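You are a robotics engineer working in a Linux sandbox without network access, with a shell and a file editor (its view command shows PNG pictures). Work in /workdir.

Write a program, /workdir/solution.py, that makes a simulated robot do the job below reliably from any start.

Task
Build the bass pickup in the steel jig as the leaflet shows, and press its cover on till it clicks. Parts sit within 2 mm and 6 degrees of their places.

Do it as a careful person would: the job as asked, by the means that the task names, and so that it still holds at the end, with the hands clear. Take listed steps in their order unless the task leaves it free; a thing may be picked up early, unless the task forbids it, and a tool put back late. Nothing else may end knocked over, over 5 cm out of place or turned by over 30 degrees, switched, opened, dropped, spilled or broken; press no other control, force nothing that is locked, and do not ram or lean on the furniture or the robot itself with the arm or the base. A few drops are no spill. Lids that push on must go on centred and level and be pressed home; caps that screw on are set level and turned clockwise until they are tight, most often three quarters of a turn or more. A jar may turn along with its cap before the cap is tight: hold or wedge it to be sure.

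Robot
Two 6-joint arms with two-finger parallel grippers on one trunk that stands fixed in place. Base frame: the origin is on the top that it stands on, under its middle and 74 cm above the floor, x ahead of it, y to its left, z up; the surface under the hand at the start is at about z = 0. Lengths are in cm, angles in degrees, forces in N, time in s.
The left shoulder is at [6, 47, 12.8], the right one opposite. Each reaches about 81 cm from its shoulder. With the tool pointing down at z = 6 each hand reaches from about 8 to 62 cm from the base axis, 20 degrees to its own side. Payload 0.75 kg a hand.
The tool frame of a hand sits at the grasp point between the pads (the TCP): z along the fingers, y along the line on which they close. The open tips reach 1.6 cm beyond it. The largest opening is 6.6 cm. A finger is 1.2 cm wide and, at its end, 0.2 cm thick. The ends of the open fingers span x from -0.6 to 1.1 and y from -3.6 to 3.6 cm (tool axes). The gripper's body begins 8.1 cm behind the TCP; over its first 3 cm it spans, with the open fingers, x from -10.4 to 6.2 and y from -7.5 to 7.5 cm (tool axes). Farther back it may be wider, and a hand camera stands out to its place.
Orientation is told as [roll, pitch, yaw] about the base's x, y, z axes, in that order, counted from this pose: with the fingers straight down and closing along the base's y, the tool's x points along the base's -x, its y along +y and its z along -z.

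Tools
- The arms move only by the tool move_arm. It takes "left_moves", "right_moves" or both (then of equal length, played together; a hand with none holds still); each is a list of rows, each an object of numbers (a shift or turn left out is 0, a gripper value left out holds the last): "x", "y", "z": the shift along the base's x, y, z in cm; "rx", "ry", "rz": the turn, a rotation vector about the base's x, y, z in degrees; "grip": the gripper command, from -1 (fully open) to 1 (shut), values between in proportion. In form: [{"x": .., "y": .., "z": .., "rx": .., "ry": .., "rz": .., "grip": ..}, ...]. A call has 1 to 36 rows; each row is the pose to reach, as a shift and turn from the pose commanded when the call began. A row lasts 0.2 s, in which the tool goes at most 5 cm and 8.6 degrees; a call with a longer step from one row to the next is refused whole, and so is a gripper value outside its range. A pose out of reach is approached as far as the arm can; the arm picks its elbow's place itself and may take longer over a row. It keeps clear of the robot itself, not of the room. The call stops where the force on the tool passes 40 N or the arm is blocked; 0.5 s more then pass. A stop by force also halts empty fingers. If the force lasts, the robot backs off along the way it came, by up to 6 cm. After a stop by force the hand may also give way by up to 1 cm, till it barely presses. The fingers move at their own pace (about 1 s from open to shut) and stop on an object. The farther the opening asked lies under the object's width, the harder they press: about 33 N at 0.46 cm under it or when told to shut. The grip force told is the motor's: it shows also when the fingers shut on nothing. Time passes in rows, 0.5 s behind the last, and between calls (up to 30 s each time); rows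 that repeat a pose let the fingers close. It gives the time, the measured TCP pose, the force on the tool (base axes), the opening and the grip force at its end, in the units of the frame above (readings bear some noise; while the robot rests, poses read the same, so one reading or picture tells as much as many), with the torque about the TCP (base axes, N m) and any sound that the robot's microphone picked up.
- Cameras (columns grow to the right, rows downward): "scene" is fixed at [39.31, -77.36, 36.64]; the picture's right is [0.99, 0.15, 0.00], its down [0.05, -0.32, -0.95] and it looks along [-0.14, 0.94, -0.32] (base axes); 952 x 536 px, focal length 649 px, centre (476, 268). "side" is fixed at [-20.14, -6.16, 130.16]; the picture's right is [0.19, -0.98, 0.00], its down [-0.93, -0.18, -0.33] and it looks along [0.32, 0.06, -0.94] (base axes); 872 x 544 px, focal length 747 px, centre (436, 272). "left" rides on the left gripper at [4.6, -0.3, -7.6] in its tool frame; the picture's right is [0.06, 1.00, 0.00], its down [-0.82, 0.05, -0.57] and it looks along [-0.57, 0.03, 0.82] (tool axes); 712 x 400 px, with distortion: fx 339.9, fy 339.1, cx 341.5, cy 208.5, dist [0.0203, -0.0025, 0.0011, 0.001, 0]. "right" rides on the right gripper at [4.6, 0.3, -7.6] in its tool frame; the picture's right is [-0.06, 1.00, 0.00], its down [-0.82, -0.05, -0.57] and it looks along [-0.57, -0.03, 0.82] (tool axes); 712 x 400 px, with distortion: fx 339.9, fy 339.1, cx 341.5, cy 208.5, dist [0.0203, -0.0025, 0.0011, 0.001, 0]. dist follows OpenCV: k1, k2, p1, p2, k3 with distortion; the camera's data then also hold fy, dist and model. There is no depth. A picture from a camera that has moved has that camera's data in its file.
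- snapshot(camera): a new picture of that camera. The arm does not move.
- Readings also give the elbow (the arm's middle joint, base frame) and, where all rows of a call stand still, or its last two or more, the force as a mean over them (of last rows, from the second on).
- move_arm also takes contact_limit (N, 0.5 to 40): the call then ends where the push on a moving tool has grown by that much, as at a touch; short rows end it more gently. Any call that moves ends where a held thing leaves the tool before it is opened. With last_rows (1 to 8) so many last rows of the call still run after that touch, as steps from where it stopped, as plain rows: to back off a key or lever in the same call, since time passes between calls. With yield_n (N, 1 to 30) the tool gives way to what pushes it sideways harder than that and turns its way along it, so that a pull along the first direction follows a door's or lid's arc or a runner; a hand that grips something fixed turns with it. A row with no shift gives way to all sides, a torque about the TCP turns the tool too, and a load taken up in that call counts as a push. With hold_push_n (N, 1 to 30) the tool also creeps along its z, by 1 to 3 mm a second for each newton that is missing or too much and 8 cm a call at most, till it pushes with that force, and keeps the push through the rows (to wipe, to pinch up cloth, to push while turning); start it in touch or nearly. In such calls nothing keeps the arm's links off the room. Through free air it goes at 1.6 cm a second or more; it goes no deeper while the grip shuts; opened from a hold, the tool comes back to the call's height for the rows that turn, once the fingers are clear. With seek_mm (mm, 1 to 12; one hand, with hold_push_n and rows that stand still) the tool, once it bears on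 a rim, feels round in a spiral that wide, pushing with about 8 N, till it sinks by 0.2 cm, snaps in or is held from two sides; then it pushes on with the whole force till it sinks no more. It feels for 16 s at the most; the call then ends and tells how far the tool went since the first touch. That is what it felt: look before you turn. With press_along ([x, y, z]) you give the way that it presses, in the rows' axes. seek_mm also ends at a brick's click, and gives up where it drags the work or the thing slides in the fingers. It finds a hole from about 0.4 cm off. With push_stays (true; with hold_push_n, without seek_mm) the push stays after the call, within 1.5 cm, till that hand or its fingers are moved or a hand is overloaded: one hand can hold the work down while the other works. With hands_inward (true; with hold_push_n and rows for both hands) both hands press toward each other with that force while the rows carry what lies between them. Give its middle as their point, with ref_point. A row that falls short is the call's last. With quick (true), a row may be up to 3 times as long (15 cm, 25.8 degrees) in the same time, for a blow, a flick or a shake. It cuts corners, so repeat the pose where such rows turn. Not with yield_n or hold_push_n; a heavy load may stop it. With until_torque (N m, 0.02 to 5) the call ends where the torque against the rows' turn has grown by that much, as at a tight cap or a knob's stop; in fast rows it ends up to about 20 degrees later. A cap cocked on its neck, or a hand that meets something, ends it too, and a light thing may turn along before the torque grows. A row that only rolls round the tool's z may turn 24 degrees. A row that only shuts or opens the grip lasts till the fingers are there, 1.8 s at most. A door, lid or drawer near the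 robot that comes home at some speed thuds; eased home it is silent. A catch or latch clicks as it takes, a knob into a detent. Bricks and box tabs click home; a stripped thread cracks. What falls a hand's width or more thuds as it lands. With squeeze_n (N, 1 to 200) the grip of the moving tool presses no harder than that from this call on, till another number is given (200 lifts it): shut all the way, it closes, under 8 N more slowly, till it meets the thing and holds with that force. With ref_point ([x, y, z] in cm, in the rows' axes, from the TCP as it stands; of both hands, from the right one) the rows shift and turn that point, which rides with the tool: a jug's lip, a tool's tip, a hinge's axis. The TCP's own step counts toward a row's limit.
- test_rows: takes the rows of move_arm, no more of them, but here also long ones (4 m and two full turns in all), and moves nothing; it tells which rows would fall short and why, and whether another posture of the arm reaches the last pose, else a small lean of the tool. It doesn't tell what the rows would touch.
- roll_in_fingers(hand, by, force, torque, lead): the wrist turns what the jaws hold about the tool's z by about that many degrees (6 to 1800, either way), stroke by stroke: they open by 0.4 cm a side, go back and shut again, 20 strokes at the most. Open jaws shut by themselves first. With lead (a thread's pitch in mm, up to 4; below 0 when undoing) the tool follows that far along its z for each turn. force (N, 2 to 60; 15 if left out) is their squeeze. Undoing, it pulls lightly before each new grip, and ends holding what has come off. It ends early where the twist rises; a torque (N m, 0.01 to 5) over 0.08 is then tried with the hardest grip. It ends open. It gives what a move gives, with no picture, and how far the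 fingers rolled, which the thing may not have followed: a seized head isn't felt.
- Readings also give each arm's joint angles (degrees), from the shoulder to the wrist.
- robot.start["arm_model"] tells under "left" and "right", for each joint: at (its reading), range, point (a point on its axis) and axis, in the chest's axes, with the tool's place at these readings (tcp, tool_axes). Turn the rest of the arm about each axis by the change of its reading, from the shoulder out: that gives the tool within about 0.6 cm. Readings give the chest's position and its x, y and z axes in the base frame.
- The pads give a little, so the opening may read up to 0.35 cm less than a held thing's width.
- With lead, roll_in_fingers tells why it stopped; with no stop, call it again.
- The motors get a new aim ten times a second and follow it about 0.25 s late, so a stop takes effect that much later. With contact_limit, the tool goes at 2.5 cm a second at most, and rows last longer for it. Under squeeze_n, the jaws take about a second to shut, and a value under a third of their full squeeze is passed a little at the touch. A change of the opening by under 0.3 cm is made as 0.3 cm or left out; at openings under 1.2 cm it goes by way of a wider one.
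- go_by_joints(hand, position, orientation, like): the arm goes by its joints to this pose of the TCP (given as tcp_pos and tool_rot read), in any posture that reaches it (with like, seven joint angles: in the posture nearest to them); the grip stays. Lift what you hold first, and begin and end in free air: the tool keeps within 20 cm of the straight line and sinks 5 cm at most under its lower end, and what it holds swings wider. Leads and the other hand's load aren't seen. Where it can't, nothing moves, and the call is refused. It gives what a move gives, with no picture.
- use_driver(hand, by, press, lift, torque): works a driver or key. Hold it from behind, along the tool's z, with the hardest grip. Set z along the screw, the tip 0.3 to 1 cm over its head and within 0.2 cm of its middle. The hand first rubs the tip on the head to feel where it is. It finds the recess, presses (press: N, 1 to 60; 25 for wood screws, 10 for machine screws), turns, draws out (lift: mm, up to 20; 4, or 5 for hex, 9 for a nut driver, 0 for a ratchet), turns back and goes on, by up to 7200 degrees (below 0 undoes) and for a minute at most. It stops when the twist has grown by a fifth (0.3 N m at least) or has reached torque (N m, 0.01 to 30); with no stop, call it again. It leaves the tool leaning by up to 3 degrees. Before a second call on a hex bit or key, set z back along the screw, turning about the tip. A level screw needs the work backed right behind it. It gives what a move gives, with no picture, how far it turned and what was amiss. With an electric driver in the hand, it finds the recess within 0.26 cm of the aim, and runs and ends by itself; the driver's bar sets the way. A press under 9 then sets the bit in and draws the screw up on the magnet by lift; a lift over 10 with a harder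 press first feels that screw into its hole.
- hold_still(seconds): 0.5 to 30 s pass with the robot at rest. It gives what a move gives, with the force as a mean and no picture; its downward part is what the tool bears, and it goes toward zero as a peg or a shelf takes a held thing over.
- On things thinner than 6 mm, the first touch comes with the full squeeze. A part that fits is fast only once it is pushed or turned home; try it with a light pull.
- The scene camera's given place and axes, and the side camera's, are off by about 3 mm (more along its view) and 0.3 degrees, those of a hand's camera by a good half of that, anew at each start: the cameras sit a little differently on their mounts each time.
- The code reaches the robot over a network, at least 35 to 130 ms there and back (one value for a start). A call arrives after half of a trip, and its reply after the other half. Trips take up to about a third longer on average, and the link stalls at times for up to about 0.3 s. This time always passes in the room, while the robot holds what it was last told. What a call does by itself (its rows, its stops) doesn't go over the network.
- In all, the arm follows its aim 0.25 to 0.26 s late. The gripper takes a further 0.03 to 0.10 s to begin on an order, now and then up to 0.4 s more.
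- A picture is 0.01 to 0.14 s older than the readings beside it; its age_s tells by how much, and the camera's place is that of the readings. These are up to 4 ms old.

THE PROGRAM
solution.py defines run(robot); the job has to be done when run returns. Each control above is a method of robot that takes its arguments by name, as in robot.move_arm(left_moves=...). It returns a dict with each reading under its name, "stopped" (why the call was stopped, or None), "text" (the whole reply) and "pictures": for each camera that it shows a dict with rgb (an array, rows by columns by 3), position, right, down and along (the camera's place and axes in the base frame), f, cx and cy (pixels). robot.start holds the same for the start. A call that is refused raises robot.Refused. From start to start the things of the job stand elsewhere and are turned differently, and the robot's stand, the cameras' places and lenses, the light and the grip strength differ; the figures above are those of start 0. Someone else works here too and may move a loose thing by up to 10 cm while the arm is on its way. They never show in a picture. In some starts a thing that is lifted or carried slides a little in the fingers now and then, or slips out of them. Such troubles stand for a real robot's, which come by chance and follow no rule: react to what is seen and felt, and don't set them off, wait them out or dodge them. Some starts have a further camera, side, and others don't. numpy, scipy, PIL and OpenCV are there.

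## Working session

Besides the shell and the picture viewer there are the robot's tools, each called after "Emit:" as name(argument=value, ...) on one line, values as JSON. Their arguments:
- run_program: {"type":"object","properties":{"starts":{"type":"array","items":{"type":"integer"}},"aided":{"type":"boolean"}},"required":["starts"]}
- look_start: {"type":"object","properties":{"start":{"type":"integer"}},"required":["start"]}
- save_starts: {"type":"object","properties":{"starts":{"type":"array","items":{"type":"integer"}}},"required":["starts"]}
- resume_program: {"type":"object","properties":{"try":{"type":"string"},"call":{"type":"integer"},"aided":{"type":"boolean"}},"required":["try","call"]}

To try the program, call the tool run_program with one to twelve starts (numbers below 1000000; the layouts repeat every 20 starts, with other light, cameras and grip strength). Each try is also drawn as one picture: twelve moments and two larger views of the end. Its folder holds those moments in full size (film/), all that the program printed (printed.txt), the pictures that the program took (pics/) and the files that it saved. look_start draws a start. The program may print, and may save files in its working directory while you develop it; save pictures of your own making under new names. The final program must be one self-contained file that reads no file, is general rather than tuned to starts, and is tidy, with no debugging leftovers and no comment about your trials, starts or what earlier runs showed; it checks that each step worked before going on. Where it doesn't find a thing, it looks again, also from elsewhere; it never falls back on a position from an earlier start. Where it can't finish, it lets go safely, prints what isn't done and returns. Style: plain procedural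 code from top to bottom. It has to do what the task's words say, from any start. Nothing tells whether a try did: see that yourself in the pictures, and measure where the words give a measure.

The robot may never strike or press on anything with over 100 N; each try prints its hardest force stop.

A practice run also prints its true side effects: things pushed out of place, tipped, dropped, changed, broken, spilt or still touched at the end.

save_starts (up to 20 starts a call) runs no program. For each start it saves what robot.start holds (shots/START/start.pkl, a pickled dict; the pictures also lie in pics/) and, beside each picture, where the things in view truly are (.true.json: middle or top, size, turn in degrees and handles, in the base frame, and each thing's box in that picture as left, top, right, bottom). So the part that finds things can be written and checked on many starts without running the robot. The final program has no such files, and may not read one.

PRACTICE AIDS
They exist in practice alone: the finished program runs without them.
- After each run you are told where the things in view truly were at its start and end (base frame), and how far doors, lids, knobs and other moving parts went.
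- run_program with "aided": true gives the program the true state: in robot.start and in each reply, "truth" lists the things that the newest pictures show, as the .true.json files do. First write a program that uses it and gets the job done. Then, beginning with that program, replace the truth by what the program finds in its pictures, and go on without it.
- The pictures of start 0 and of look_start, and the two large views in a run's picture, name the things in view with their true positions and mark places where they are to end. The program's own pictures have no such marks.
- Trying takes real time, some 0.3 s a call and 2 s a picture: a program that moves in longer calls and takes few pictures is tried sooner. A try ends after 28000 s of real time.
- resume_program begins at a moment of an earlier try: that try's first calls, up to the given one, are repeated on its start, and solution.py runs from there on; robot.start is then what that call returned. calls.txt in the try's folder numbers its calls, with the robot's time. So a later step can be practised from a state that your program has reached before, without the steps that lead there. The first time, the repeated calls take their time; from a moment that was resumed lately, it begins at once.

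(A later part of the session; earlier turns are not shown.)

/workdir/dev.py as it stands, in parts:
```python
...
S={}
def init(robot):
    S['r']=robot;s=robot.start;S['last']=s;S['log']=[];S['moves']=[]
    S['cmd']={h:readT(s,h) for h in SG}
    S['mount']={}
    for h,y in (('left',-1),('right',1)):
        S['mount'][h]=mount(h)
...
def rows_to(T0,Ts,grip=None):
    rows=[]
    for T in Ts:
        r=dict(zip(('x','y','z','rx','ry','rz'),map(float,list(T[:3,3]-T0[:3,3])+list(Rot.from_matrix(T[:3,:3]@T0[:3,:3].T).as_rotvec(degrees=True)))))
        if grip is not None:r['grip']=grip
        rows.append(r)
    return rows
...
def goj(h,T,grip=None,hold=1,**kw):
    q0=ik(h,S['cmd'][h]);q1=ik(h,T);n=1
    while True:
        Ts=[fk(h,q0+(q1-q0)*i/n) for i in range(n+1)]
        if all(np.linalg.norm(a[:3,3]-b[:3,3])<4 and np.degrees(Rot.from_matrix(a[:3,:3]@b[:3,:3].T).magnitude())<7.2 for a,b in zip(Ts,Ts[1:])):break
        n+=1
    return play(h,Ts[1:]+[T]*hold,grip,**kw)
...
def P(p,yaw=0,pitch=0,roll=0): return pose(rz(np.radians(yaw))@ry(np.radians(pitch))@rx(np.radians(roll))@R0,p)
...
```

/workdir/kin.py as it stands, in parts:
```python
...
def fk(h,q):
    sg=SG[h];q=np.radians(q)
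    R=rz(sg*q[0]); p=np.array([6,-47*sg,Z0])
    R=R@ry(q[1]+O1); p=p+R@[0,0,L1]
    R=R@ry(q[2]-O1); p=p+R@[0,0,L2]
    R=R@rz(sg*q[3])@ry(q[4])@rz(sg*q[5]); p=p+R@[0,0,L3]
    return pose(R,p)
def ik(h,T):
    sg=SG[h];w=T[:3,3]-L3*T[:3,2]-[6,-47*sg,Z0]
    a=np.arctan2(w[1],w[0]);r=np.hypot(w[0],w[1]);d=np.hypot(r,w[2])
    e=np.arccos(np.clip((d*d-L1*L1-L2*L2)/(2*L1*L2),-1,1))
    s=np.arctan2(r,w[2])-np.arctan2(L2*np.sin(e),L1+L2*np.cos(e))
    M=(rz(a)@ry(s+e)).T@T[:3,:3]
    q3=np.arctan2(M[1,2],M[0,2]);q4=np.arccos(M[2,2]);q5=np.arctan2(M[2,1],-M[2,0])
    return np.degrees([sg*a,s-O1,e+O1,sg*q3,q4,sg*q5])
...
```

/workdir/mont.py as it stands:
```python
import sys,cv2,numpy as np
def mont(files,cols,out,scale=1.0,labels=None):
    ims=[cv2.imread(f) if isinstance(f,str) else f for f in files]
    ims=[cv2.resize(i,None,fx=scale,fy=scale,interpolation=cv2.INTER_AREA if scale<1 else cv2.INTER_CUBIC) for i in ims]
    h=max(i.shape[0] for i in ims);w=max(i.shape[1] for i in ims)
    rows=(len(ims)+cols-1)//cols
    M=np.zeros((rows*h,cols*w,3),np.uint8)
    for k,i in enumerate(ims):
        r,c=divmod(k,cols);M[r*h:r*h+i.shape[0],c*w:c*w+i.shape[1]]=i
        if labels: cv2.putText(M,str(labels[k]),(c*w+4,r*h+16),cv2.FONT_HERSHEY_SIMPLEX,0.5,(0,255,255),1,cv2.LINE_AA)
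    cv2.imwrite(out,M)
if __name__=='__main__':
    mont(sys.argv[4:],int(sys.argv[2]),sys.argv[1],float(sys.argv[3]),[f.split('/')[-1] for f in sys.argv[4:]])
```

Emit:
run_program(starts=[15], aided=true)

```text
start 15: the program ran to its end; ended at 195 s after 142 calls; force stops 0; side effects: none; picture: runs/007_start15/film.png
truly, at the start (base frame, cm): base plate middle [35.6, 19.5, 1.7], turned -178.0 degrees; ferrite bar middle [17.2, 28.5, 2.0], turned -90.0 degrees; wound coil middle [36.1, 33.2, 1.6], turned 107.0 degrees; ferrite bar middle [21.8, 28.5, 2.0], turned -90.0 degrees; wound coil middle [30.0, 28.5, 1.6], turned -90.0 degrees; pole piece middle [33.2, -21.8, 0.9], turned -102.0 degrees; pole piece middle [17.1, -26.5, 0.9], turned -83.0 degrees; pole piece middle [12.4, -24.7, 0.9], turned 170.0 degrees; pole piece middle [13.2, -14.6, 0.5], turned -94.0 degrees; pole piece middle [38.6, -10.0, 1.8], turned 34.0 degrees; pole piece middle [23.0, -20.7, 1.8], turned -18.0 degrees; pole piece middle [26.8, -18.6, 1.8], turned -30.0 degrees; pole piece middle [14.6, -5.2, 1.8], turned 166.0 degrees; pickup cover middle [33.0, -12.5, 2.1], turned -90.0 degrees; pole board middle [27.0, -12.5, 0.7], turned -90.0 degrees; leaflet middle [52.5, 8.0, 13.3], turned -90.0 degrees
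truly, at the end (base frame, cm): base plate middle [35.6, 19.5, 1.7], turned -178.0 degrees; ferrite bar middle [17.2, 28.5, 2.0], turned -90.0 degrees; wound coil middle [36.1, 33.2, 1.6], turned 107.0 degrees; ferrite bar middle [21.8, 28.5, 2.0], turned -90.0 degrees; wound coil middle [30.0, 28.5, 1.6], turned -90.0 degrees; pole piece middle [33.2, -21.8, 0.9], turned -102.0 degrees; pole piece middle [17.1, -26.5, 0.9], turned -83.0 degrees; pole piece middle [12.4, -24.7, 0.9], turned 170.0 degrees; pole piece middle [13.2, -14.6, 0.5], turned -94.0 degrees; pole piece middle [38.6, -10.0, 1.8], turned 34.0 degrees; pole piece middle [23.0, -20.7, 1.8], turned -18.0 degrees; pole piece middle [26.8, -18.6, 1.8], turned -30.0 degrees; pole piece middle [14.6, -5.2, 1.8], turned 166.0 degrees; pickup cover middle [33.2, -12.9, 2.1], turned -92.0 degrees; coil board middle [27.0, 28.5, 0.8], turned -90.0 degrees; pole board middle [27.0, -12.5, 0.7], turned -90.0 degrees
```

View /workdir/tmp/a.png

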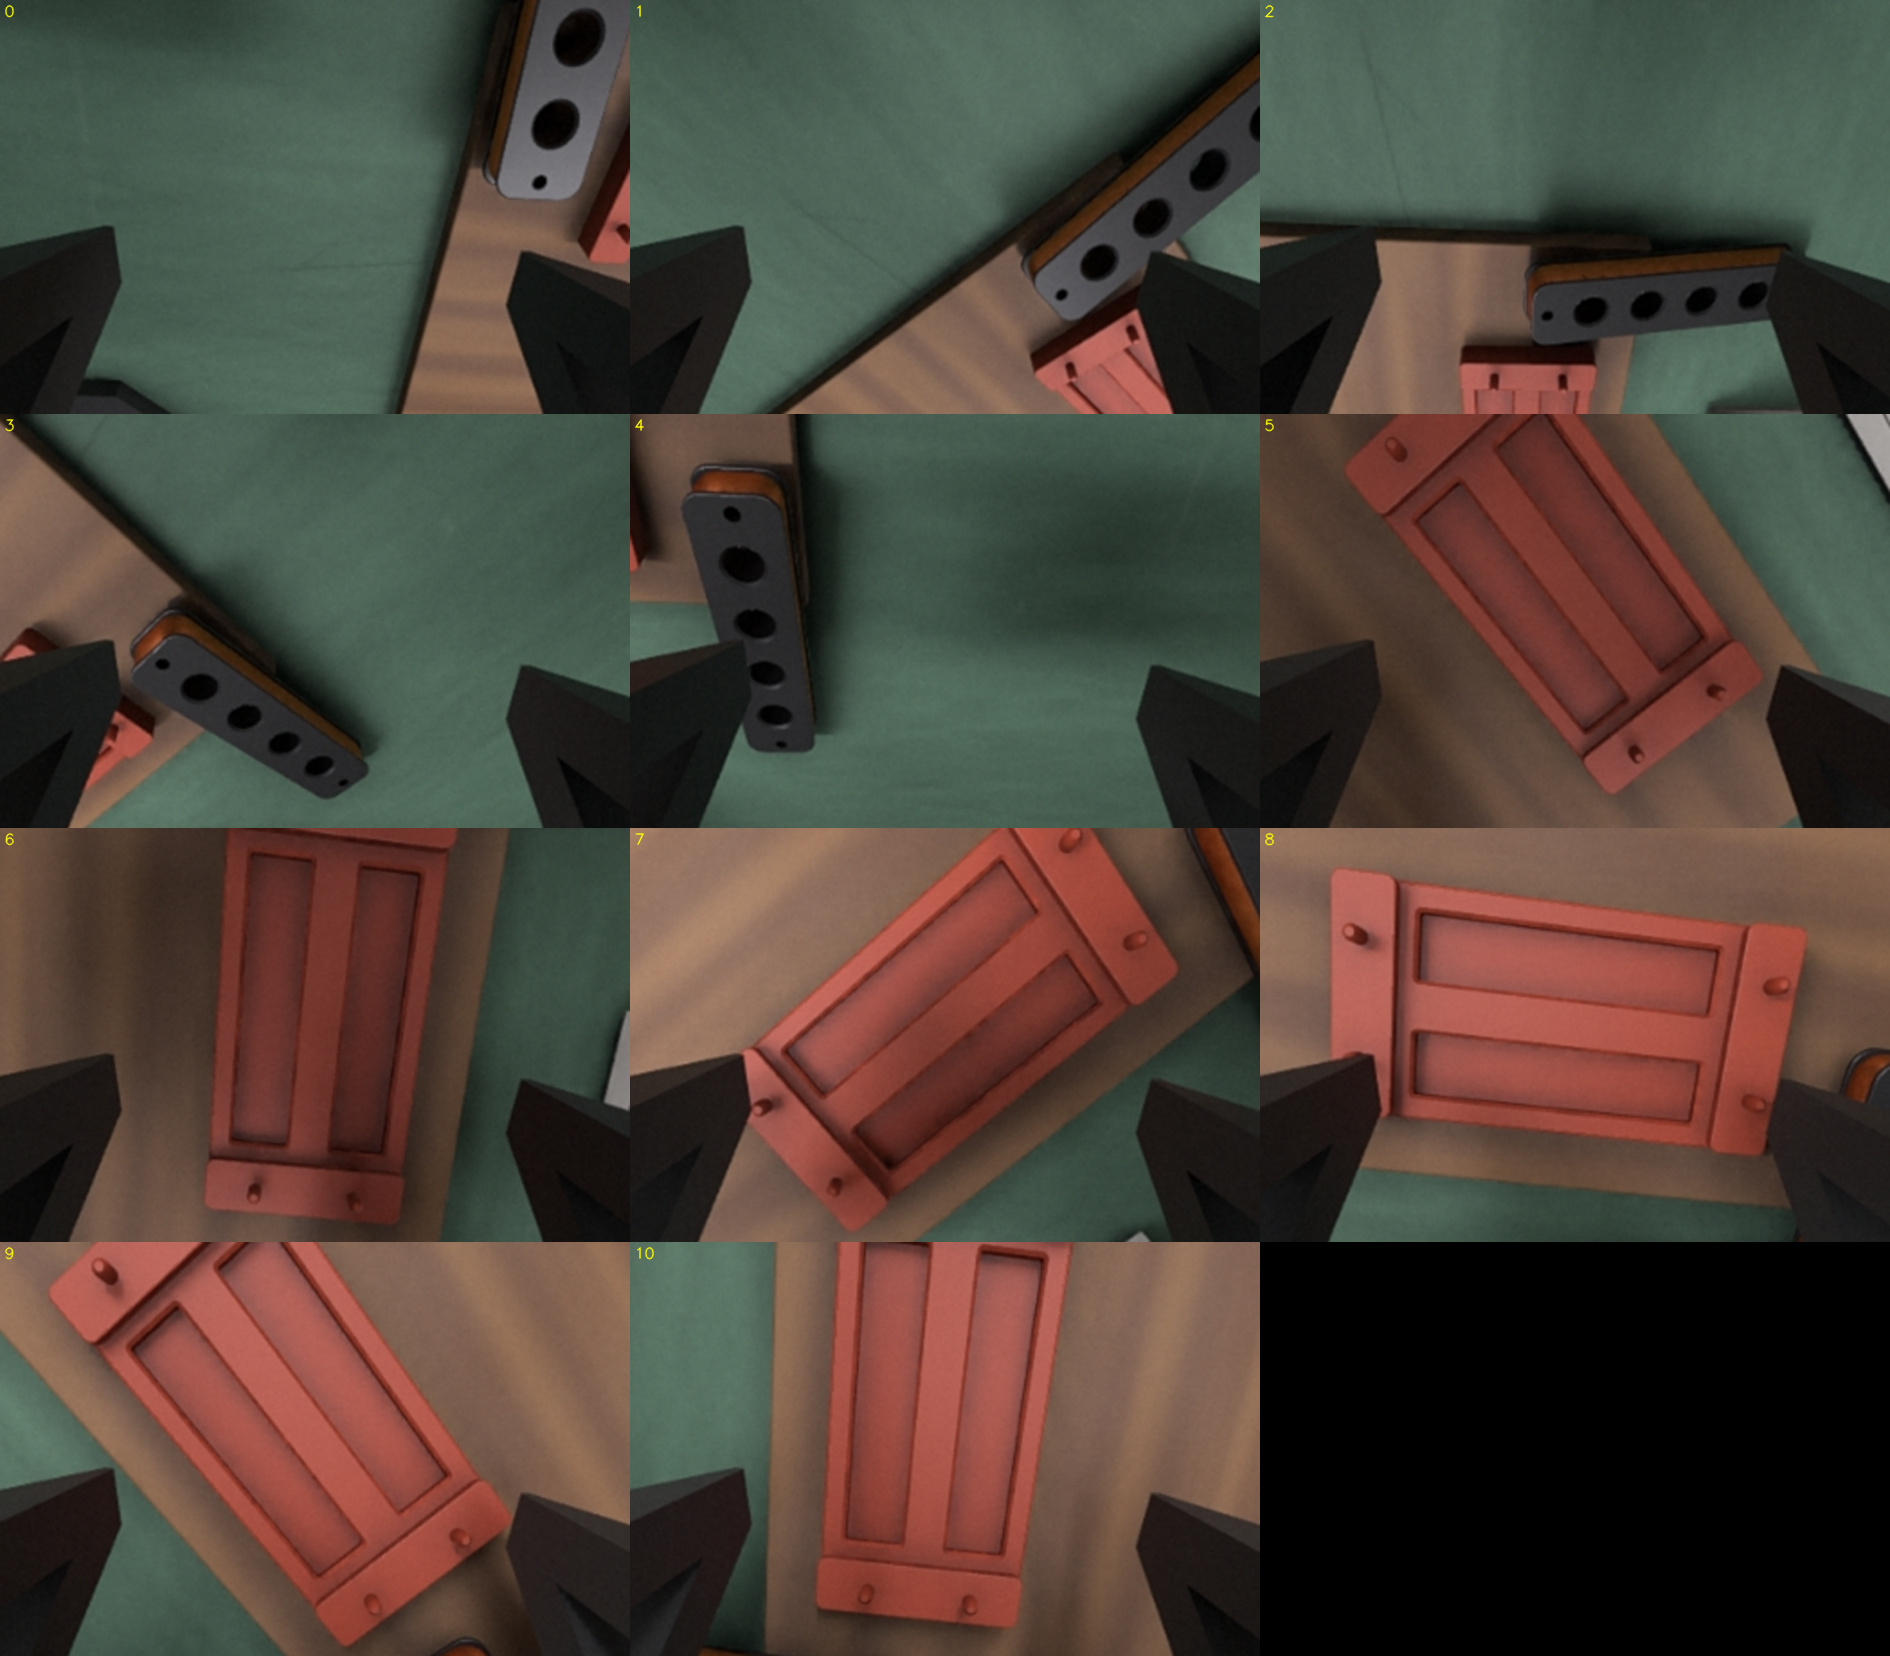

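```bash
cd /workdir; python3 - <<'EOF'
import pickle,sys
from mont import mont
from kin import *
L,M=pickle.load(open('runs/007_start15/log.pkl','rb'))
L2,M2=pickle.load(open('runs/006_start16/log.pkl','rb'))
L3,M3=pickle.load(open('runs/005_start16/log.pkl','rb'))
for nm,MM in (('007',M),('005',M3)):
    print(nm,[float(np.linalg.norm(T[:3,3]-r[h+'_tcp_pos']).round(1)) for h,T,r in MM])
print([l['tag'] for l in L])
g=lambda L,t,idx:[[l['pic']['rgb'][0:230,170:520,::-1] for l in L if l['tag']==t][i] for i in idx]
ims=g(L,'coil',[1,3,5])+g(L,'cover',[1,3,5])+g(L,'pole',[1,3,5])+g(L2,'bar',[0,2,3])
mont(ims,3,'/workdir/tmp/a.png',1.8,list(range(len(ims))))
EOF
```

```text
007 [0.5, 0.3, 0.4, 0.4, 0.3, 0.6, 0.5, 0.4, 0.7, 0.6, 0.5, 0.9, 0.3, 0.5, 0.6, 0.5, 1.1, 0.6, 0.5, 1.4, 1.3, 1.0, 0.5, 1.1, 0.4, 0.7, 0.4, 1.7, 0.7, 0.7, 1.4, 1.3, 1.8, 2.8, 2.1, 1.6, 0.6, 0.7, 0.7, 0.4, 0.7, 0.4, 0.6, 0.5, 0.6, 0.5, 0.7, 0.6, 0.4, 0.8, 1.8, 1.8, 1.8, 2.0, 1.8, 2.0, 1.5, 2.2, 1.5, 2.2, 2.0, 1.7, 1.9, 2.3, 2.1, 1.6, 1.7, 1.7, 1.7, 1.6, 1.5, 1.7, 1.5, 1.8, 1.6, 1.6, 1.6, 1.9]
005 [0.2, 0.3, 9.3, 9.2, 9.1, 8.7, 9.2, 9.0, 8.7, 9.3, 9.4, 8.5, 9.1, 8.6, 10.7, 10.5, 10.3, 12.0, 12.6, 12.6, 12.6, 12.7, 13.1, 12.9, 12.8, 10.7, 10.6, 10.3, 10.8, 9.9, 11.0, 11.1, 9.8, 10.0, 10.5, 11.3, 11.0, 11.8, 11.0, 11.8, 11.7, 13.1, 12.8, 12.8, 12.8, 12.8, 13.0, 12.9, 12.8, 12.9, 13.2, 13.7, 14.2, 14.0]
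['jig', 'jig', 'jig', 'jig', 'jig', 'jig', 'jig', 'jig', 'jig', 'jig', 'jig', 'jig', 'jig', 'jig', 'jig', 'jig', 'jig', 'jig', 'jig', 'jig', 'jig', 'jig', 'jig', 'jig', 'jig', 'jig', 'jig', 'jig', 'jig', 'jig', 'jig', 'coil', 'coil', 'coil', 'coil', 'coil', 'coil', 'coil', 'coil', 'coil', 'coil', 'coil', 'cover', 'cover', 'cover', 'cover', 'cover', 'cover', 'cover', 'cover', 'cover', 'cover', 'cover', 'pole', 'pole', 'pole', 'pole', 'pole', 'pole', 'pole', 'pole', 'pole', 'pole', 'pole']
```

View /workdir/tmp/a.png

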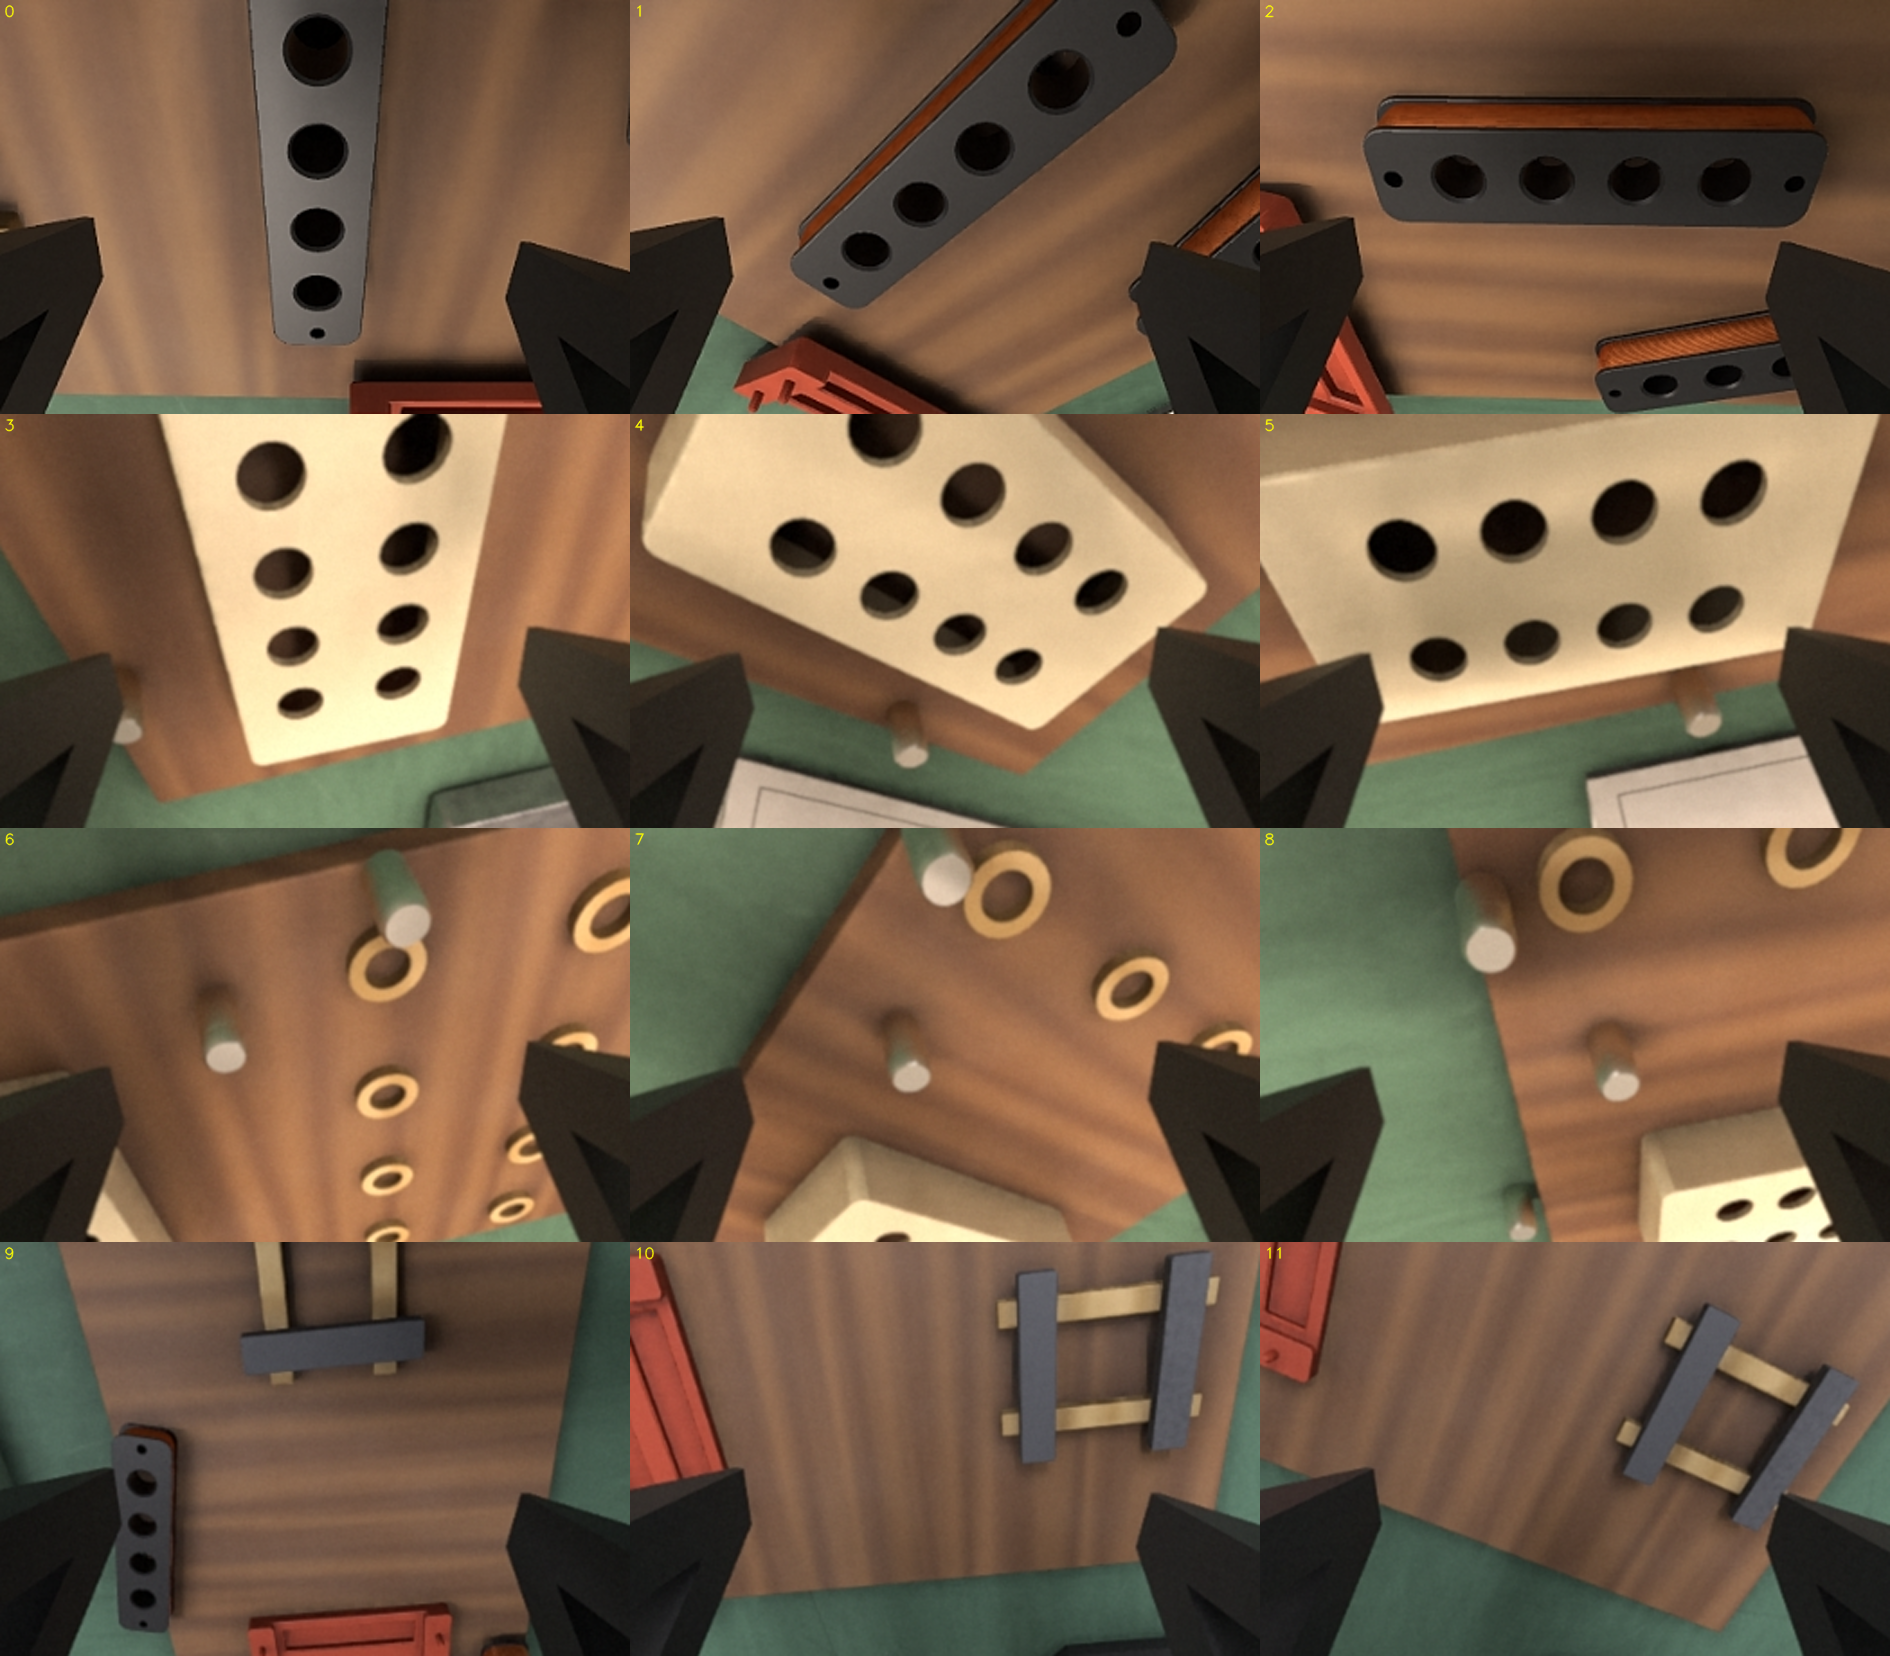

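```bash
cd /workdir; python3 - <<'EOF'
import pickle,sys
from kin import *
np.set_printoptions(suppress=True,precision=1,linewidth=200)
def extra(r): return [l for l in r['text'].split('\n') if not l.startswith(('left_','right_','chest','time'))]
L2,M2=pickle.load(open('runs/006_start16/log.pkl','rb'))
for h,T,r in M2[8:]: print(h,T[:3,3],np.array(r[h+'_tcp_pos']),ik(h,T),np.delete(r[h+'_joint angles'],2),extra(r))
L2,M2=pickle.load(open('runs/005_start16/log.pkl','rb'))
for h,T,r in M2[1:4]: print(h,T[:3,3],np.array(r[h+'_tcp_pos']),ik(h,T),np.delete(r[h+'_joint angles'],2),extra(r))
L2,M2=pickle.load(open('runs/007_start15/log.pkl','rb'))
for h,T,r in M2[25:35]: print(h,T[:3,3],np.array(r[h+'_tcp_pos']),ik(h,T),np.delete(r[h+'_joint angles'],2),extra(r))
print(r.keys())
EOF
```

```text
left [27.4 25.2  6.1] [27.1 25.5  6.2] [ 33.    2.  124.2  22.7  60.2  65.5] [ 33.    1.4 124.6  22.   60.6  66.1] ["left joints allow a turn about the tool's z of: [240.0, -110.0]"]
left [25.7 25.8  6.1] [25.5 26.1  6.5] [ 36.1  -9.8 137.9  24.2  42.4 109.4] [ 36.9 -10.6 137.4  21.1  43.9 113. ] ["left joints allow a turn about the tool's z of: [280.0, -60.0]"]
left [25.8 23.5 16. ] [25.6 23.9 16.6] [ 49.9  -8.2 112.4  -0.   75.8  49.9] [ 49.3  -9.7 113.    0.5  76.   49.5] ["left joints allow a turn about the tool's z of: [220.0, -120.0]"]
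left [ 9.5 23.5 16. ] [11.9 22.8 16.6] [ 81.5 -21.5 124.9  -0.   76.7  81.5] [ 76.5 -19.8 122.3  -0.3  77.   76.5] ["left hand out of reach, approached as far as the arm can: row 5 (row 5: the arm would meet the robot's body; short by 2.4 cm and 0.0 degrees)", "left joints allow a turn about the tool's z of: [250.0, -90.0]"]
left [ 8.3 21.9  8.2] [11.8 22.9 16.5] [ 92.7  -4.4 126.1 -10.7  71.3 -10.1] [ 76.8 -19.8 122.4  -0.6  77.2  74.6] ["left hand out of reach, approached as far as the arm can: row 1 (row 1: the arm would meet the robot's body; short by 0.3 cm and 4.0 degrees)", "left joints allow a turn about the tool's z of: [240.0, -100.0]"]
left [ 7.9 21.8  6.3] [11.7 23.1 16.1] [ 95.5  -0.1 126.4 -13.4  69.9 -33.1] [ 77.  -18.7 122.4  -0.4  78.   65.2] ["left hand out of reach, approached as far as the arm can: row 2 (row 2: the arm would meet the robot's body; short by 0.3 cm and 4.0 degrees)", "left joints allow a turn about the tool's z of: [240.0, -110.0]"]
left [ 9.6 21.2  6.3] [13.2 22.6 15.9] [ 83.8   4.3 120.7  -2.2  74.9  -5.3] [ 72.8 -16.9 121.    1.1  77.8 105. ] ["left joints allow a turn about the tool's z of: [280.0, -70.0]"]
left [11.2 21.9  6.3] [14.9 23.1 15.8] [ 71.5   2.2 123.4   9.2  72.6  22.3] [ 68.2 -16.9 121.3   1.8  77.  145.2] ["left joints allow a turn about the tool's z of: [320.0, -30.0]"]
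left [11.8 23.6  6.3] [15.4 24.2 15.7] [ 61.7  -6.1 133.5  19.6  63.8  51.2] [ 66.3 -19.2 123.5   1.5  76.2 172.9] ['left hand out of reach, approached as far as the arm can: row 6 (row 6: joint 6 at its end (1 is at the shoulder); short by 0.2 cm and 7.0 degrees)', "left joints allow a turn about the tool's z of: [350.0, 0.0]"]
left [11.1 25.2  6.3] [15.5 24.3 15.7] [ 59.8 -19.4 146.3  25.3  50.6  89. ] [ 66.2 -19.3 123.6   1.5  76.2 172.9] ['left hand out of reach, approached as far as the arm can: row 1 (row 1: joint 6 at its end (1 is at the shoulder); short by 0.3 cm and 6.0 degrees)', "left joints allow a turn about the tool's z of: [350.0, 0.0]"]
left [ 9.4 25.8  6.3] [15.6 24.4 15.7] [ 76.6 -30.8 154.4   7.5  37.2 161.3] [ 65.5 -19.4 123.7   1.9  76.2 172.9] ['left hand out of reach, approached as far as the arm can: row 1 (row 1: joint 6 at its end (1 is at the shoulder); short by 0.4 cm and 6.0 degrees)', "left joints allow a turn about the tool's z of: [350.0, 0.0]"]
left [ 9.5 23.5 16. ] [15.4 23.2 19.9] [ 81.5 -21.5 124.9  -0.   76.7  81.5] [ 76.7 -18.3 115.2 -10.5  85.2 147.4] ["left hand out of reach, approached as far as the arm can: row 7 (row 7: the arm would meet the robot's body; short by 0.4 cm and 4.0 degrees)", "left joints allow a turn about the tool's z of: [320.0, -20.0]"]
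left [20. 25. 22.] [19.9 24.9 22.3] [ 57.5 -18.6 110.8  -0.   87.8  57.5] [ 57.8 -18.2 109.9   0.1  88.7  57.6] ["left joints allow a turn about the tool's z of: [230.0, -110.0]"]
left [10.2  2.7 14.3] [15.1  9.6 18.4] [84.6 17.9 82.2 -0.  79.9 84.6] [76.5  5.4 91.8 -0.1 82.8 76.3] ["left hand out of reach, approached as far as the arm can: row 6 (row 6: the arm would meet the robot's body; short by 1.5 cm and 0.0 degrees)", "left joints allow a turn about the tool's z of: [250.0, -90.0]"]
left [15.1  2.9 10.2] [19.8  9.6 14.3] [70.1 25.1 81.3 19.  81.2 65.9] [61.2 14.4 89.5 17.4 85.2 58.8] ["left joints allow a turn about the tool's z of: [230.0, -110.0]"]
right [22.8  4.6 12.4] [22.7  3.9 12.3] [65.9 28.5 71.8 18.4 66.  62.1] [65.9 27.3 74.  17.9 65.2 62.2] ["right joints allow a turn about the tool's z of: [110.0, -230.0]"]
right [22.7  5.9 10.7] [22.6  5.5 10.8] [72.5 45.2 43.   0.  91.8 27.5] [72.2 44.  45.   0.7 91.1 27.7] ["right joints allow a turn about the tool's z of: [140.0, -200.0]"]
right [24.7  3.2 14.3] [24.6  3.2 12.6] [ 69.5  39.3  46.8   0.   93.9 -20.5] [ 69.3  41.3  46.6   1.   94.1 -20.4] ["right joints allow a turn about the tool's z of: [190.0, -150.0]"]
right [24.9  5.3  9.8] [24.8  4.6  9.8] [ 70.2  45.6  44.    0.   90.4 -19.8] [ 69.6  44.5  46.    1.   90.4 -20.2] ["right joints allow a turn about the tool's z of: [190.0, -150.0]"]
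right [24.9  6.6  7. ] [24.8  6.   7.1] [ 70.5  50.1  40.7   0.   89.2 -19.5] [ 70.1  48.9  42.9   1.   89.1 -19.8] ["right joints allow a turn about the tool's z of: [190.0, -150.0]"]
right [24.6  0.6 19.7] [24.4  0.7 18.3] [ 68.7  33.5  46.5   0.  100.  -21.3] [ 68.5  35.   46.8   1.  100.1 -21.1] ["right joints allow a turn about the tool's z of: [190.0, -150.0]"]
right [24.8  1.5 11.1] [24.6  1.2  9.8] [ 66.5  24.9  78.8   6.7  62.7 -25.8] [ 66.3  26.4  78.6   7.7  63.8 -26.4] ["right joints allow a turn about the tool's z of: [200.0, -140.0]"]
right [21.2  5.8 12.3] [22.6  4.8 11.7] [ 81.5  50.1  33.4 -21.8 102.4 -13.9] [ 76.5  41.4  48.7 -11.8  90.  -17.7] ["right hand out of reach, approached as far as the arm can: row 4 (row 4: the arm would meet the robot's body; short by 0.6 cm and 3.0 degrees)", "right joints allow a turn about the tool's z of: [190.0, -150.0]"]
right [23.3  7.2 11.8] [24.5  6.4  9.3] [73.1 38.  54.6 -2.5 76.5 84.1] [ 74.1  33.4  68.8 -10.4  61.7  86.4] ["right joints allow a turn about the tool's z of: [80.0, -260.0]"]
right [25.2  7.2 13.2] [26.5  6.3 11.7] [ 67.2  29.5  69.5  11.1  58.2 153.3] [ 69.4  33.4  63.8  -1.5  65.8 159.2] ["right joints allow a turn about the tool's z of: [10.0, -330.0]"]
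dict_keys(['stopped', 'text', 'time', 'left_tcp_pos', 'left_tool_rot', 'left_force', 'left_mean force', 'left_ft_torque', 'left_gripper_width', 'left_grip_force', 'left_joint angles', 'left_elbow', 'right_tcp_pos', 'right_tool_rot', 'right_force', 'right_mean force', 'right_ft_torque', 'right_gripper_width', 'right_grip_force', 'right_joint angles', 'right_elbow', "right joints allow a turn about the tool's z of", 'chest position', 'chest axes'])
```

```bash
cd /workdir; cat > solution.py <<'EOF'
import sys;sys.path.insert(0,'/workdir')
from dev import *
def run(robot):
    init(robot)
    goj('right',P([25,-25,12]));goj('left',P([25,25,12]))
    for h,sg in (('right',-1),('left',1)):
      for p,yaw in (([1,20,2],0),([1,30,2],0),([7,23,2],0),([7,23,2],90),([7,23,2],-90),([10,23,2],0),([15,0,4],90),([15,-2,4],-90),([15,-2,4],0),([4,34,2],0)):
        T=P([p[0],p[1]*sg,p[2]],yaw)
        t=time.time()
        r=robot.test_rows(**{h+'_moves':rows_to(S['cmd'][h],[T])})
        print(h,p,yaw,ik(h,T).round(),round(time.time()-t,2),r['text'])
    print({k:v for k,v in r.items() if k!='text'})
EOF
```

```text
(no output)
```

Emit:
run_program(starts=[16])

```text
start 16: the program ran to its end; ended at 7 s after 22 calls; force stops 0; side effects: none; picture: runs/008_start16/film.png
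truly, at the start (base frame, cm): base plate middle [25.8, 23.5, 1.8], turned -90.0 degrees; ferrite bar middle [7.2, 23.5, 2.0], turned -90.0 degrees; wound coil middle [30.1, 30.8, 1.5], turned -179.0 degrees; ferrite bar middle [11.8, 23.5, 2.0], turned -90.0 degrees; wound coil middle [18.6, 15.4, 1.6], turned -14.0 degrees; pole piece middle [14.2, -16.6, 1.8], turned -174.0 degrees; pole piece middle [10.0, -32.4, 0.9], turned -32.0 degrees; pole piece middle [2.1, -25.6, 0.9], turned 45.0 degrees; pole piece middle [5.8, -28.7, 0.9], turned 153.0 degrees; pole piece middle [17.9, -13.2, 1.8], turned -151.0 degrees; pole piece middle [17.1, -9.1, 1.8], turned -98.0 degrees; pole piece middle [25.2, -22.4, 1.8], turned -103.0 degrees; pole piece middle [28.2, -22.3, 1.8], turned -157.0 degrees; pickup cover middle [23.6, -15.2, 2.1], turned -87.0 degrees; leaflet middle [42.7, 3.3, 13.3], turned -90.0 degrees; steel pickup jig middle [15.0, 3.0, 1.0], turned -90.0 degrees
truly, at the end (base frame, cm): base plate middle [25.8, 23.5, 1.8], turned -90.0 degrees; ferrite bar middle [7.2, 23.5, 2.0], turned -90.0 degrees; wound coil middle [30.1, 30.8, 1.5], turned -179.0 degrees; ferrite bar middle [11.8, 23.5, 2.0], turned -90.0 degrees; wound coil middle [18.6, 15.4, 1.6], turned -14.0 degrees; pole piece middle [14.2, -16.6, 1.8], turned -174.0 degrees; pole piece middle [10.0, -32.4, 0.9], turned -32.0 degrees; pole piece middle [2.1, -25.6, 0.9], turned 45.0 degrees; pole piece middle [5.8, -28.7, 0.9], turned 153.0 degrees; pole piece middle [17.9, -13.2, 1.8], turned -151.0 degrees; pole piece middle [17.1, -9.1, 1.8], turned -98.0 degrees; pole piece middle [25.2, -22.4, 1.8], turned -103.0 degrees; pole piece middle [28.2, -22.3, 1.8], turned -157.0 degrees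; pickup cover middle [23.6, -15.2, 2.1], turned -87.0 degrees; coil board middle [17.0, 23.5, 0.8], turned -90.0 degrees; pole board middle [17.6, -15.5, 0.7], turned -87.0 degrees
ere)
left [7, 23, 2] 0 [ 88.  -6. 141.  -0.  45.  88.] 0.18 left hand would fall short: row 1 (row 1: the arm would meet the robot's body; short by 5.4 cm and 0.0 degrees; no clear posture reaches the last pose from here; it does with the tool turned by [0.0, 15.0, 0.0] degrees about the base axes)
left [7, 23, 2] 90 [ 88.  -6. 141.  -0.  45. 178.] 0.25 left hand would fall short: row 1 (row 1: the arm would meet the robot's body; short by 5.8 cm and 25.0 degrees; no clear posture reaches the last pose from here; it does with the tool turned by [0.0, 15.0, 0.0] degrees about the base axes)
left [7, 23, 2] -90 [ 88.  -6. 141.  -0.  45.  -2.] 0.23 left hand would fall short: row 1 (row 1: the arm would meet the robot's body; short by 4.8 cm and 20.0 degrees; no clear posture reaches the last pose from here; it does with the tool turned by [0.0, 15.0, 0.0] degrees about the base axes)
left [10, 23, 2] 0 [ 81.  -5. 140.  -0.  45.  81.] 0.17 left hand would fall short: row 1 (row 1: the arm would meet the robot's body; short by 2.2 cm and 0.0 degrees; no clear posture reaches the last pose from here; it does with the tool turned by [-11.0, 11.0, 0.0] degrees about the base axes)
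left [15, 0, 4] 90 [ 79.  30.  83.  -0.  67. 169.] 0.24 left hand would fall short: row 1 (row 1: the arm would meet the robot's body; short by 4.5 cm and 14.0 degrees; no clear posture reaches the last pose from here; it does with the tool turned by [-11.0, 11.0, 0.0] degrees about the base axes)
left [15, -2, 4] -90 [ 80.  34.  76.  -0.  70. -10.] 0.25 left hand would fall short: row 1 (row 1: the arm would meet the robot's body; short by 3.8 cm and 11.0 degrees; no clear posture reaches the last pose from here; it does with the tool turned by [0.0, 15.0, 0.0] degrees about the base axes)
left [15, -2, 4] 0 [80. 34. 76. -0. 70. 80.] 0.2 left hand would fall short: row 1 (row 1: the arm would meet the robot's body; short by 5.0 cm and 0.0 degrees; no clear posture reaches the last pose from here; it does with the tool turned by [-11.0, 11.0, 0.0] degrees about the base axes)
left [4, 34, 2] 0 [ 99. -29. 161.  -0.  48.  99.] 0.22 left hand would fall short: row 1 (row 1: the arm would meet the robot's body; short by 7.3 cm and 0.0 degrees; no clear posture reaches the last pose from here)
{'stopped': None, 'left hand would fall short': "row 1 (row 1: the arm would meet the robot's body; short by 7.3 cm and 0.0 degrees; no clear posture reaches the last pose from here)", 'pictures': {}}
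```

```bash
cd /workdir; cut -c1-260 runs/008_start16/printed.txt | head -13 | sed 's/hand would fall short: row 1 (row 1://; s/about the base axes//'
```

```text
right [1, 20, 2] 0 [100.  -0. 134.   0.  46. 100.] 0.24 right  the arm would meet the robot's body; short by 12.2 cm and 0.0 degrees; no clear posture reaches the last pose from here)
right [1, 30, 2] 0 [106. -18. 153.   0.  45. 106.] 0.22 right  the arm would meet the robot's body; short by 10.9 cm and 0.0 degrees; no clear posture reaches the last pose from here)
right [7, 23, 2] 0 [ 88.  -6. 141.   0.  45.  88.] 0.22 right  the arm would meet the robot's body; short by 5.5 cm and 0.0 degrees; no clear posture reaches the last pose from here; it does with the tool turned by [0.0, 15.
right [7, 23, 2] 90 [ 88.  -6. 141.   0.  45.  -2.] 0.33 right  the arm would meet the robot's body; short by 5.0 cm and 21.0 degrees; no clear posture reaches the last pose from here; it does with the tool turned by [0.0, 1
right [7, 23, 2] -90 [ 88.  -6. 141.   0.  45. 178.] 0.42 right  the arm would meet the robot's body; short by 5.7 cm and 24.0 degrees; no clear posture reaches the last pose from here; it does with the tool turned by [0.0, 
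right [10, 23, 2] 0 [ 81.  -5. 140.   0.  45.  81.] 0.22 right  the arm would meet the robot's body; short by 2.2 cm and 0.0 degrees; no clear posture reaches the last pose from here; it does with the tool turned by [-11.0, 
right [15, 0, 4] 90 [ 79.  30.  83.   0.  67. -11.] 0.24 right  the arm would meet the robot's body; short by 3.2 cm and 10.0 degrees; no clear posture reaches the last pose from here; it does with the tool turned by [-11.0,
right [15, -2, 4] -90 [ 80.  34.  76.   0.  70. 170.] 0.21 right  the arm would meet the robot's body; short by 5.1 cm and 16.0 degrees; no clear posture reaches the last pose from here; it does with the tool turned by [0.0,
right [15, -2, 4] 0 [80. 34. 76.  0. 70. 80.] 0.21 right  the arm would meet the robot's body; short by 5.0 cm and 0.0 degrees; no clear posture reaches the last pose from here; it does with the tool turned by [-11.0, 11.0, 
right [4, 34, 2] 0 [ 99. -29. 161.   0.  48.  99.] 0.25 right  the arm would meet the robot's body; short by 7.3 cm and 0.0 degrees; no clear posture reaches the last pose from here)
left [1, 20, 2] 0 [100.  -0. 134.  -0.  46. 100.] 0.23 left  the arm would meet the robot's body; short by 12.2 cm and 0.0 degrees; no clear posture reaches the last pose from here)
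left [1, 30, 2] 0 [106. -18. 153.  -0.  45. 106.] 0.23 left  the arm would meet the robot's body; short by 10.7 cm and 0.0 degrees; no clear posture reaches the last pose from here)
left [7, 23, 2] 0 [ 88.  -6. 141.  -0.  45.  88.] 0.18 left  the arm would meet the robot's body; short by 5.4 cm and 0.0 degrees; no clear posture reaches the last pose from here; it does with the tool turned by [0.0, 15.0,
```

```bash
cd /workdir; cat > solution.py <<'EOF'
import sys,re;sys.path.insert(0,'/workdir')
from dev import *
def run(robot):
    init(robot)
    np.set_printoptions(suppress=True,precision=1,linewidth=200)
    goj('right',P([25,-25,12]));goj('left',P([25,25,12]))
    def test(h,qs):
        r=robot.test_rows(**{h+'_moves':rows_to(S['cmd'][h],[fk(h,q) for q in qs])})
        t=r.get(h+' hand would fall short')
        return None if t is None else t[:90]
    for h in ('left','right'):
        for q in ([70,-5,130,0,55,70],[70,30,80,0,70,70],[70,45,45,0,90,70],[70,-20,120,0,80,70],[70,10,120,-40,60,70]):
            qs=[np.array(q)+[4+0.2*i,0,0,0,0,0] for i in range(30)]
            print(h,q,test(h,[np.array(q)]+qs))
    h='left'
    qs=[np.array([40-8*i,0,100,0,80,40-8*i]) for i in range(24)]
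    print('neg',test(h,qs))
    for q0 in (80,90,100,120):
        T=fk(h,[q0,-15,125,0,70,q0])
        try:
            r=robot.go_by_joints(hand=h,position=list(T[:3,3]),orientation=[0,0,0]);print(q0,r['left_joint angles'])
        except robot.Refused as e: print(q0,'refused',e)
EOF
```

```text
(no output)
```

Emit:
run_program(starts=[6])

```text
start 6: the program ran to its end; ended at 5 s after 17 calls; force stops 0; side effects: none; picture: runs/009_start6/film.png
truly, at the start (base frame, cm): base plate middle [29.8, 26.3, 1.6], turned -157.0 degrees; ferrite bar middle [7.7, 16.7, 2.0], turned -89.0 degrees; wound coil middle [14.2, 26.4, 1.4], turned -111.0 degrees; ferrite bar middle [12.3, 16.7, 2.0], turned -89.0 degrees; wound coil middle [25.6, 15.7, 1.6], turned -153.0 degrees; pole piece middle [23.5, -14.2, 1.8], turned -178.0 degrees; pole piece middle [1.2, -30.5, 0.9], turned -130.0 degrees; pole piece middle [4.1, -34.4, 0.9], turned -47.0 degrees; pole piece middle [10.3, -34.0, 0.9], turned 85.0 degrees; pole piece middle [18.5, -14.3, 1.8], turned -152.0 degrees; pole piece middle [21.5, -29.7, 1.8], turned -86.0 degrees; pole piece middle [28.6, -17.0, 1.8], turned -84.0 degrees; pole piece middle [18.5, -31.2, 0.5], turned -175.0 degrees; pickup cover middle [23.2, -21.6, 2.1], turned -89.0 degrees; leaflet middle [42.5, -2.0, 13.3], turned -90.0 degrees; steel pickup jig middle [15.0, -2.0, 1.0], turned -90.0 degrees
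truly, at the end (base frame, cm): base plate middle [29.8, 26.3, 1.6], turned -157.0 degrees; ferrite bar middle [7.7, 16.7, 2.0], turned -89.0 degrees; wound coil middle [14.2, 26.4, 1.4], turned -111.0 degrees; ferrite bar middle [12.3, 16.7, 2.0], turned -89.0 degrees; wound coil middle [25.6, 15.7, 1.6], turned -153.0 degrees; pole piece middle [23.5, -14.2, 1.8], turned -178.0 degrees; pole piece middle [1.2, -30.5, 0.9], turned -130.0 degrees; pole piece middle [4.1, -34.4, 0.9], turned -47.0 degrees; pole piece middle [10.3, -34.0, 0.9], turned 85.0 degrees; pole piece middle [18.5, -14.3, 1.8], turned -152.0 degrees; pole piece middle [21.5, -29.7, 1.8], turned -86.0 degrees; pole piece middle [28.6, -17.0, 1.8], turned -84.0 degrees; pole piece middle [18.5, -31.2, 0.5], turned -175.0 degrees; pickup cover middle [23.2, -21.6, 2.1], turned -89.0 degrees; pole board middle [17.2, -21.7, 0.7], turned -89.0 degrees; coil board middle [17.5, 16.9, 0.8], turned -89.0 degrees
left [70, -5, 130, 0, 55, 70] row 19, 20, 21, 22, 23, 24, 25, 26, 27, 28, 29, 30, 31 (row 19: the arm would meet the rob
left [70, 30, 80, 0, 70, 70] row 18, 19, 20, 21, 22, 23, 24, 25, 26, 27, 28, 29, 30, 31 (row 18: the arm would meet the
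left [70, 45, 45, 0, 90, 70] row 17, 18, 19, 20, 21, 22, 23, 24, 25, 26, 27, 28, 29, 30, 31 (row 17: the arm would meet
left [70, -20, 120, 0, 80, 70] row 19, 20, 21, 22, 23, 24, 25, 26, 27, 28, 29, 30, 31 (row 19: the arm would meet the rob
left [70, 10, 120, -40, 60, 70] row 19, 20, 21, 22, 23, 24, 25, 26, 27, 28, 29, 30, 31 (row 19: the arm would meet the rob
right [70, -5, 130, 0, 55, 70] row 17, 18, 19, 20, 21, 22, 23, 24, 25, 26, 27, 28, 29, 30, 31 (row 17: the arm would meet
right [70, 30, 80, 0, 70, 70] row 17, 18, 19, 20, 21, 22, 23, 24, 25, 26, 27, 28, 29, 30, 31 (row 17: the arm would meet
right [70, 45, 45, 0, 90, 70] row 17, 18, 19, 20, 21, 22, 23, 24, 25, 26, 27, 28, 29, 30, 31 (row 17: the arm would meet
right [70, -20, 120, 0, 80, 70] row 17, 18, 19, 20, 21, 22, 23, 24, 25, 26, 27, 28, 29, 30, 31 (row 17: the arm would meet
right [70, 10, 120, -40, 60, 70] row 18, 19, 20, 21, 22, 23, 24, 25, 26, 27, 28, 29, 30, 31 (row 18: the arm would meet the
neg row 15, 16, 17, 18, 19, 20, 21, 22, 23, 24 (row 15: the arm would meet the robot's body; s
80 refused it found no way there; nothing moved
90 refused it found no way there; nothing moved
100 refused it found no way there; nothing moved
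120 refused it found no way there; nothing moved
```

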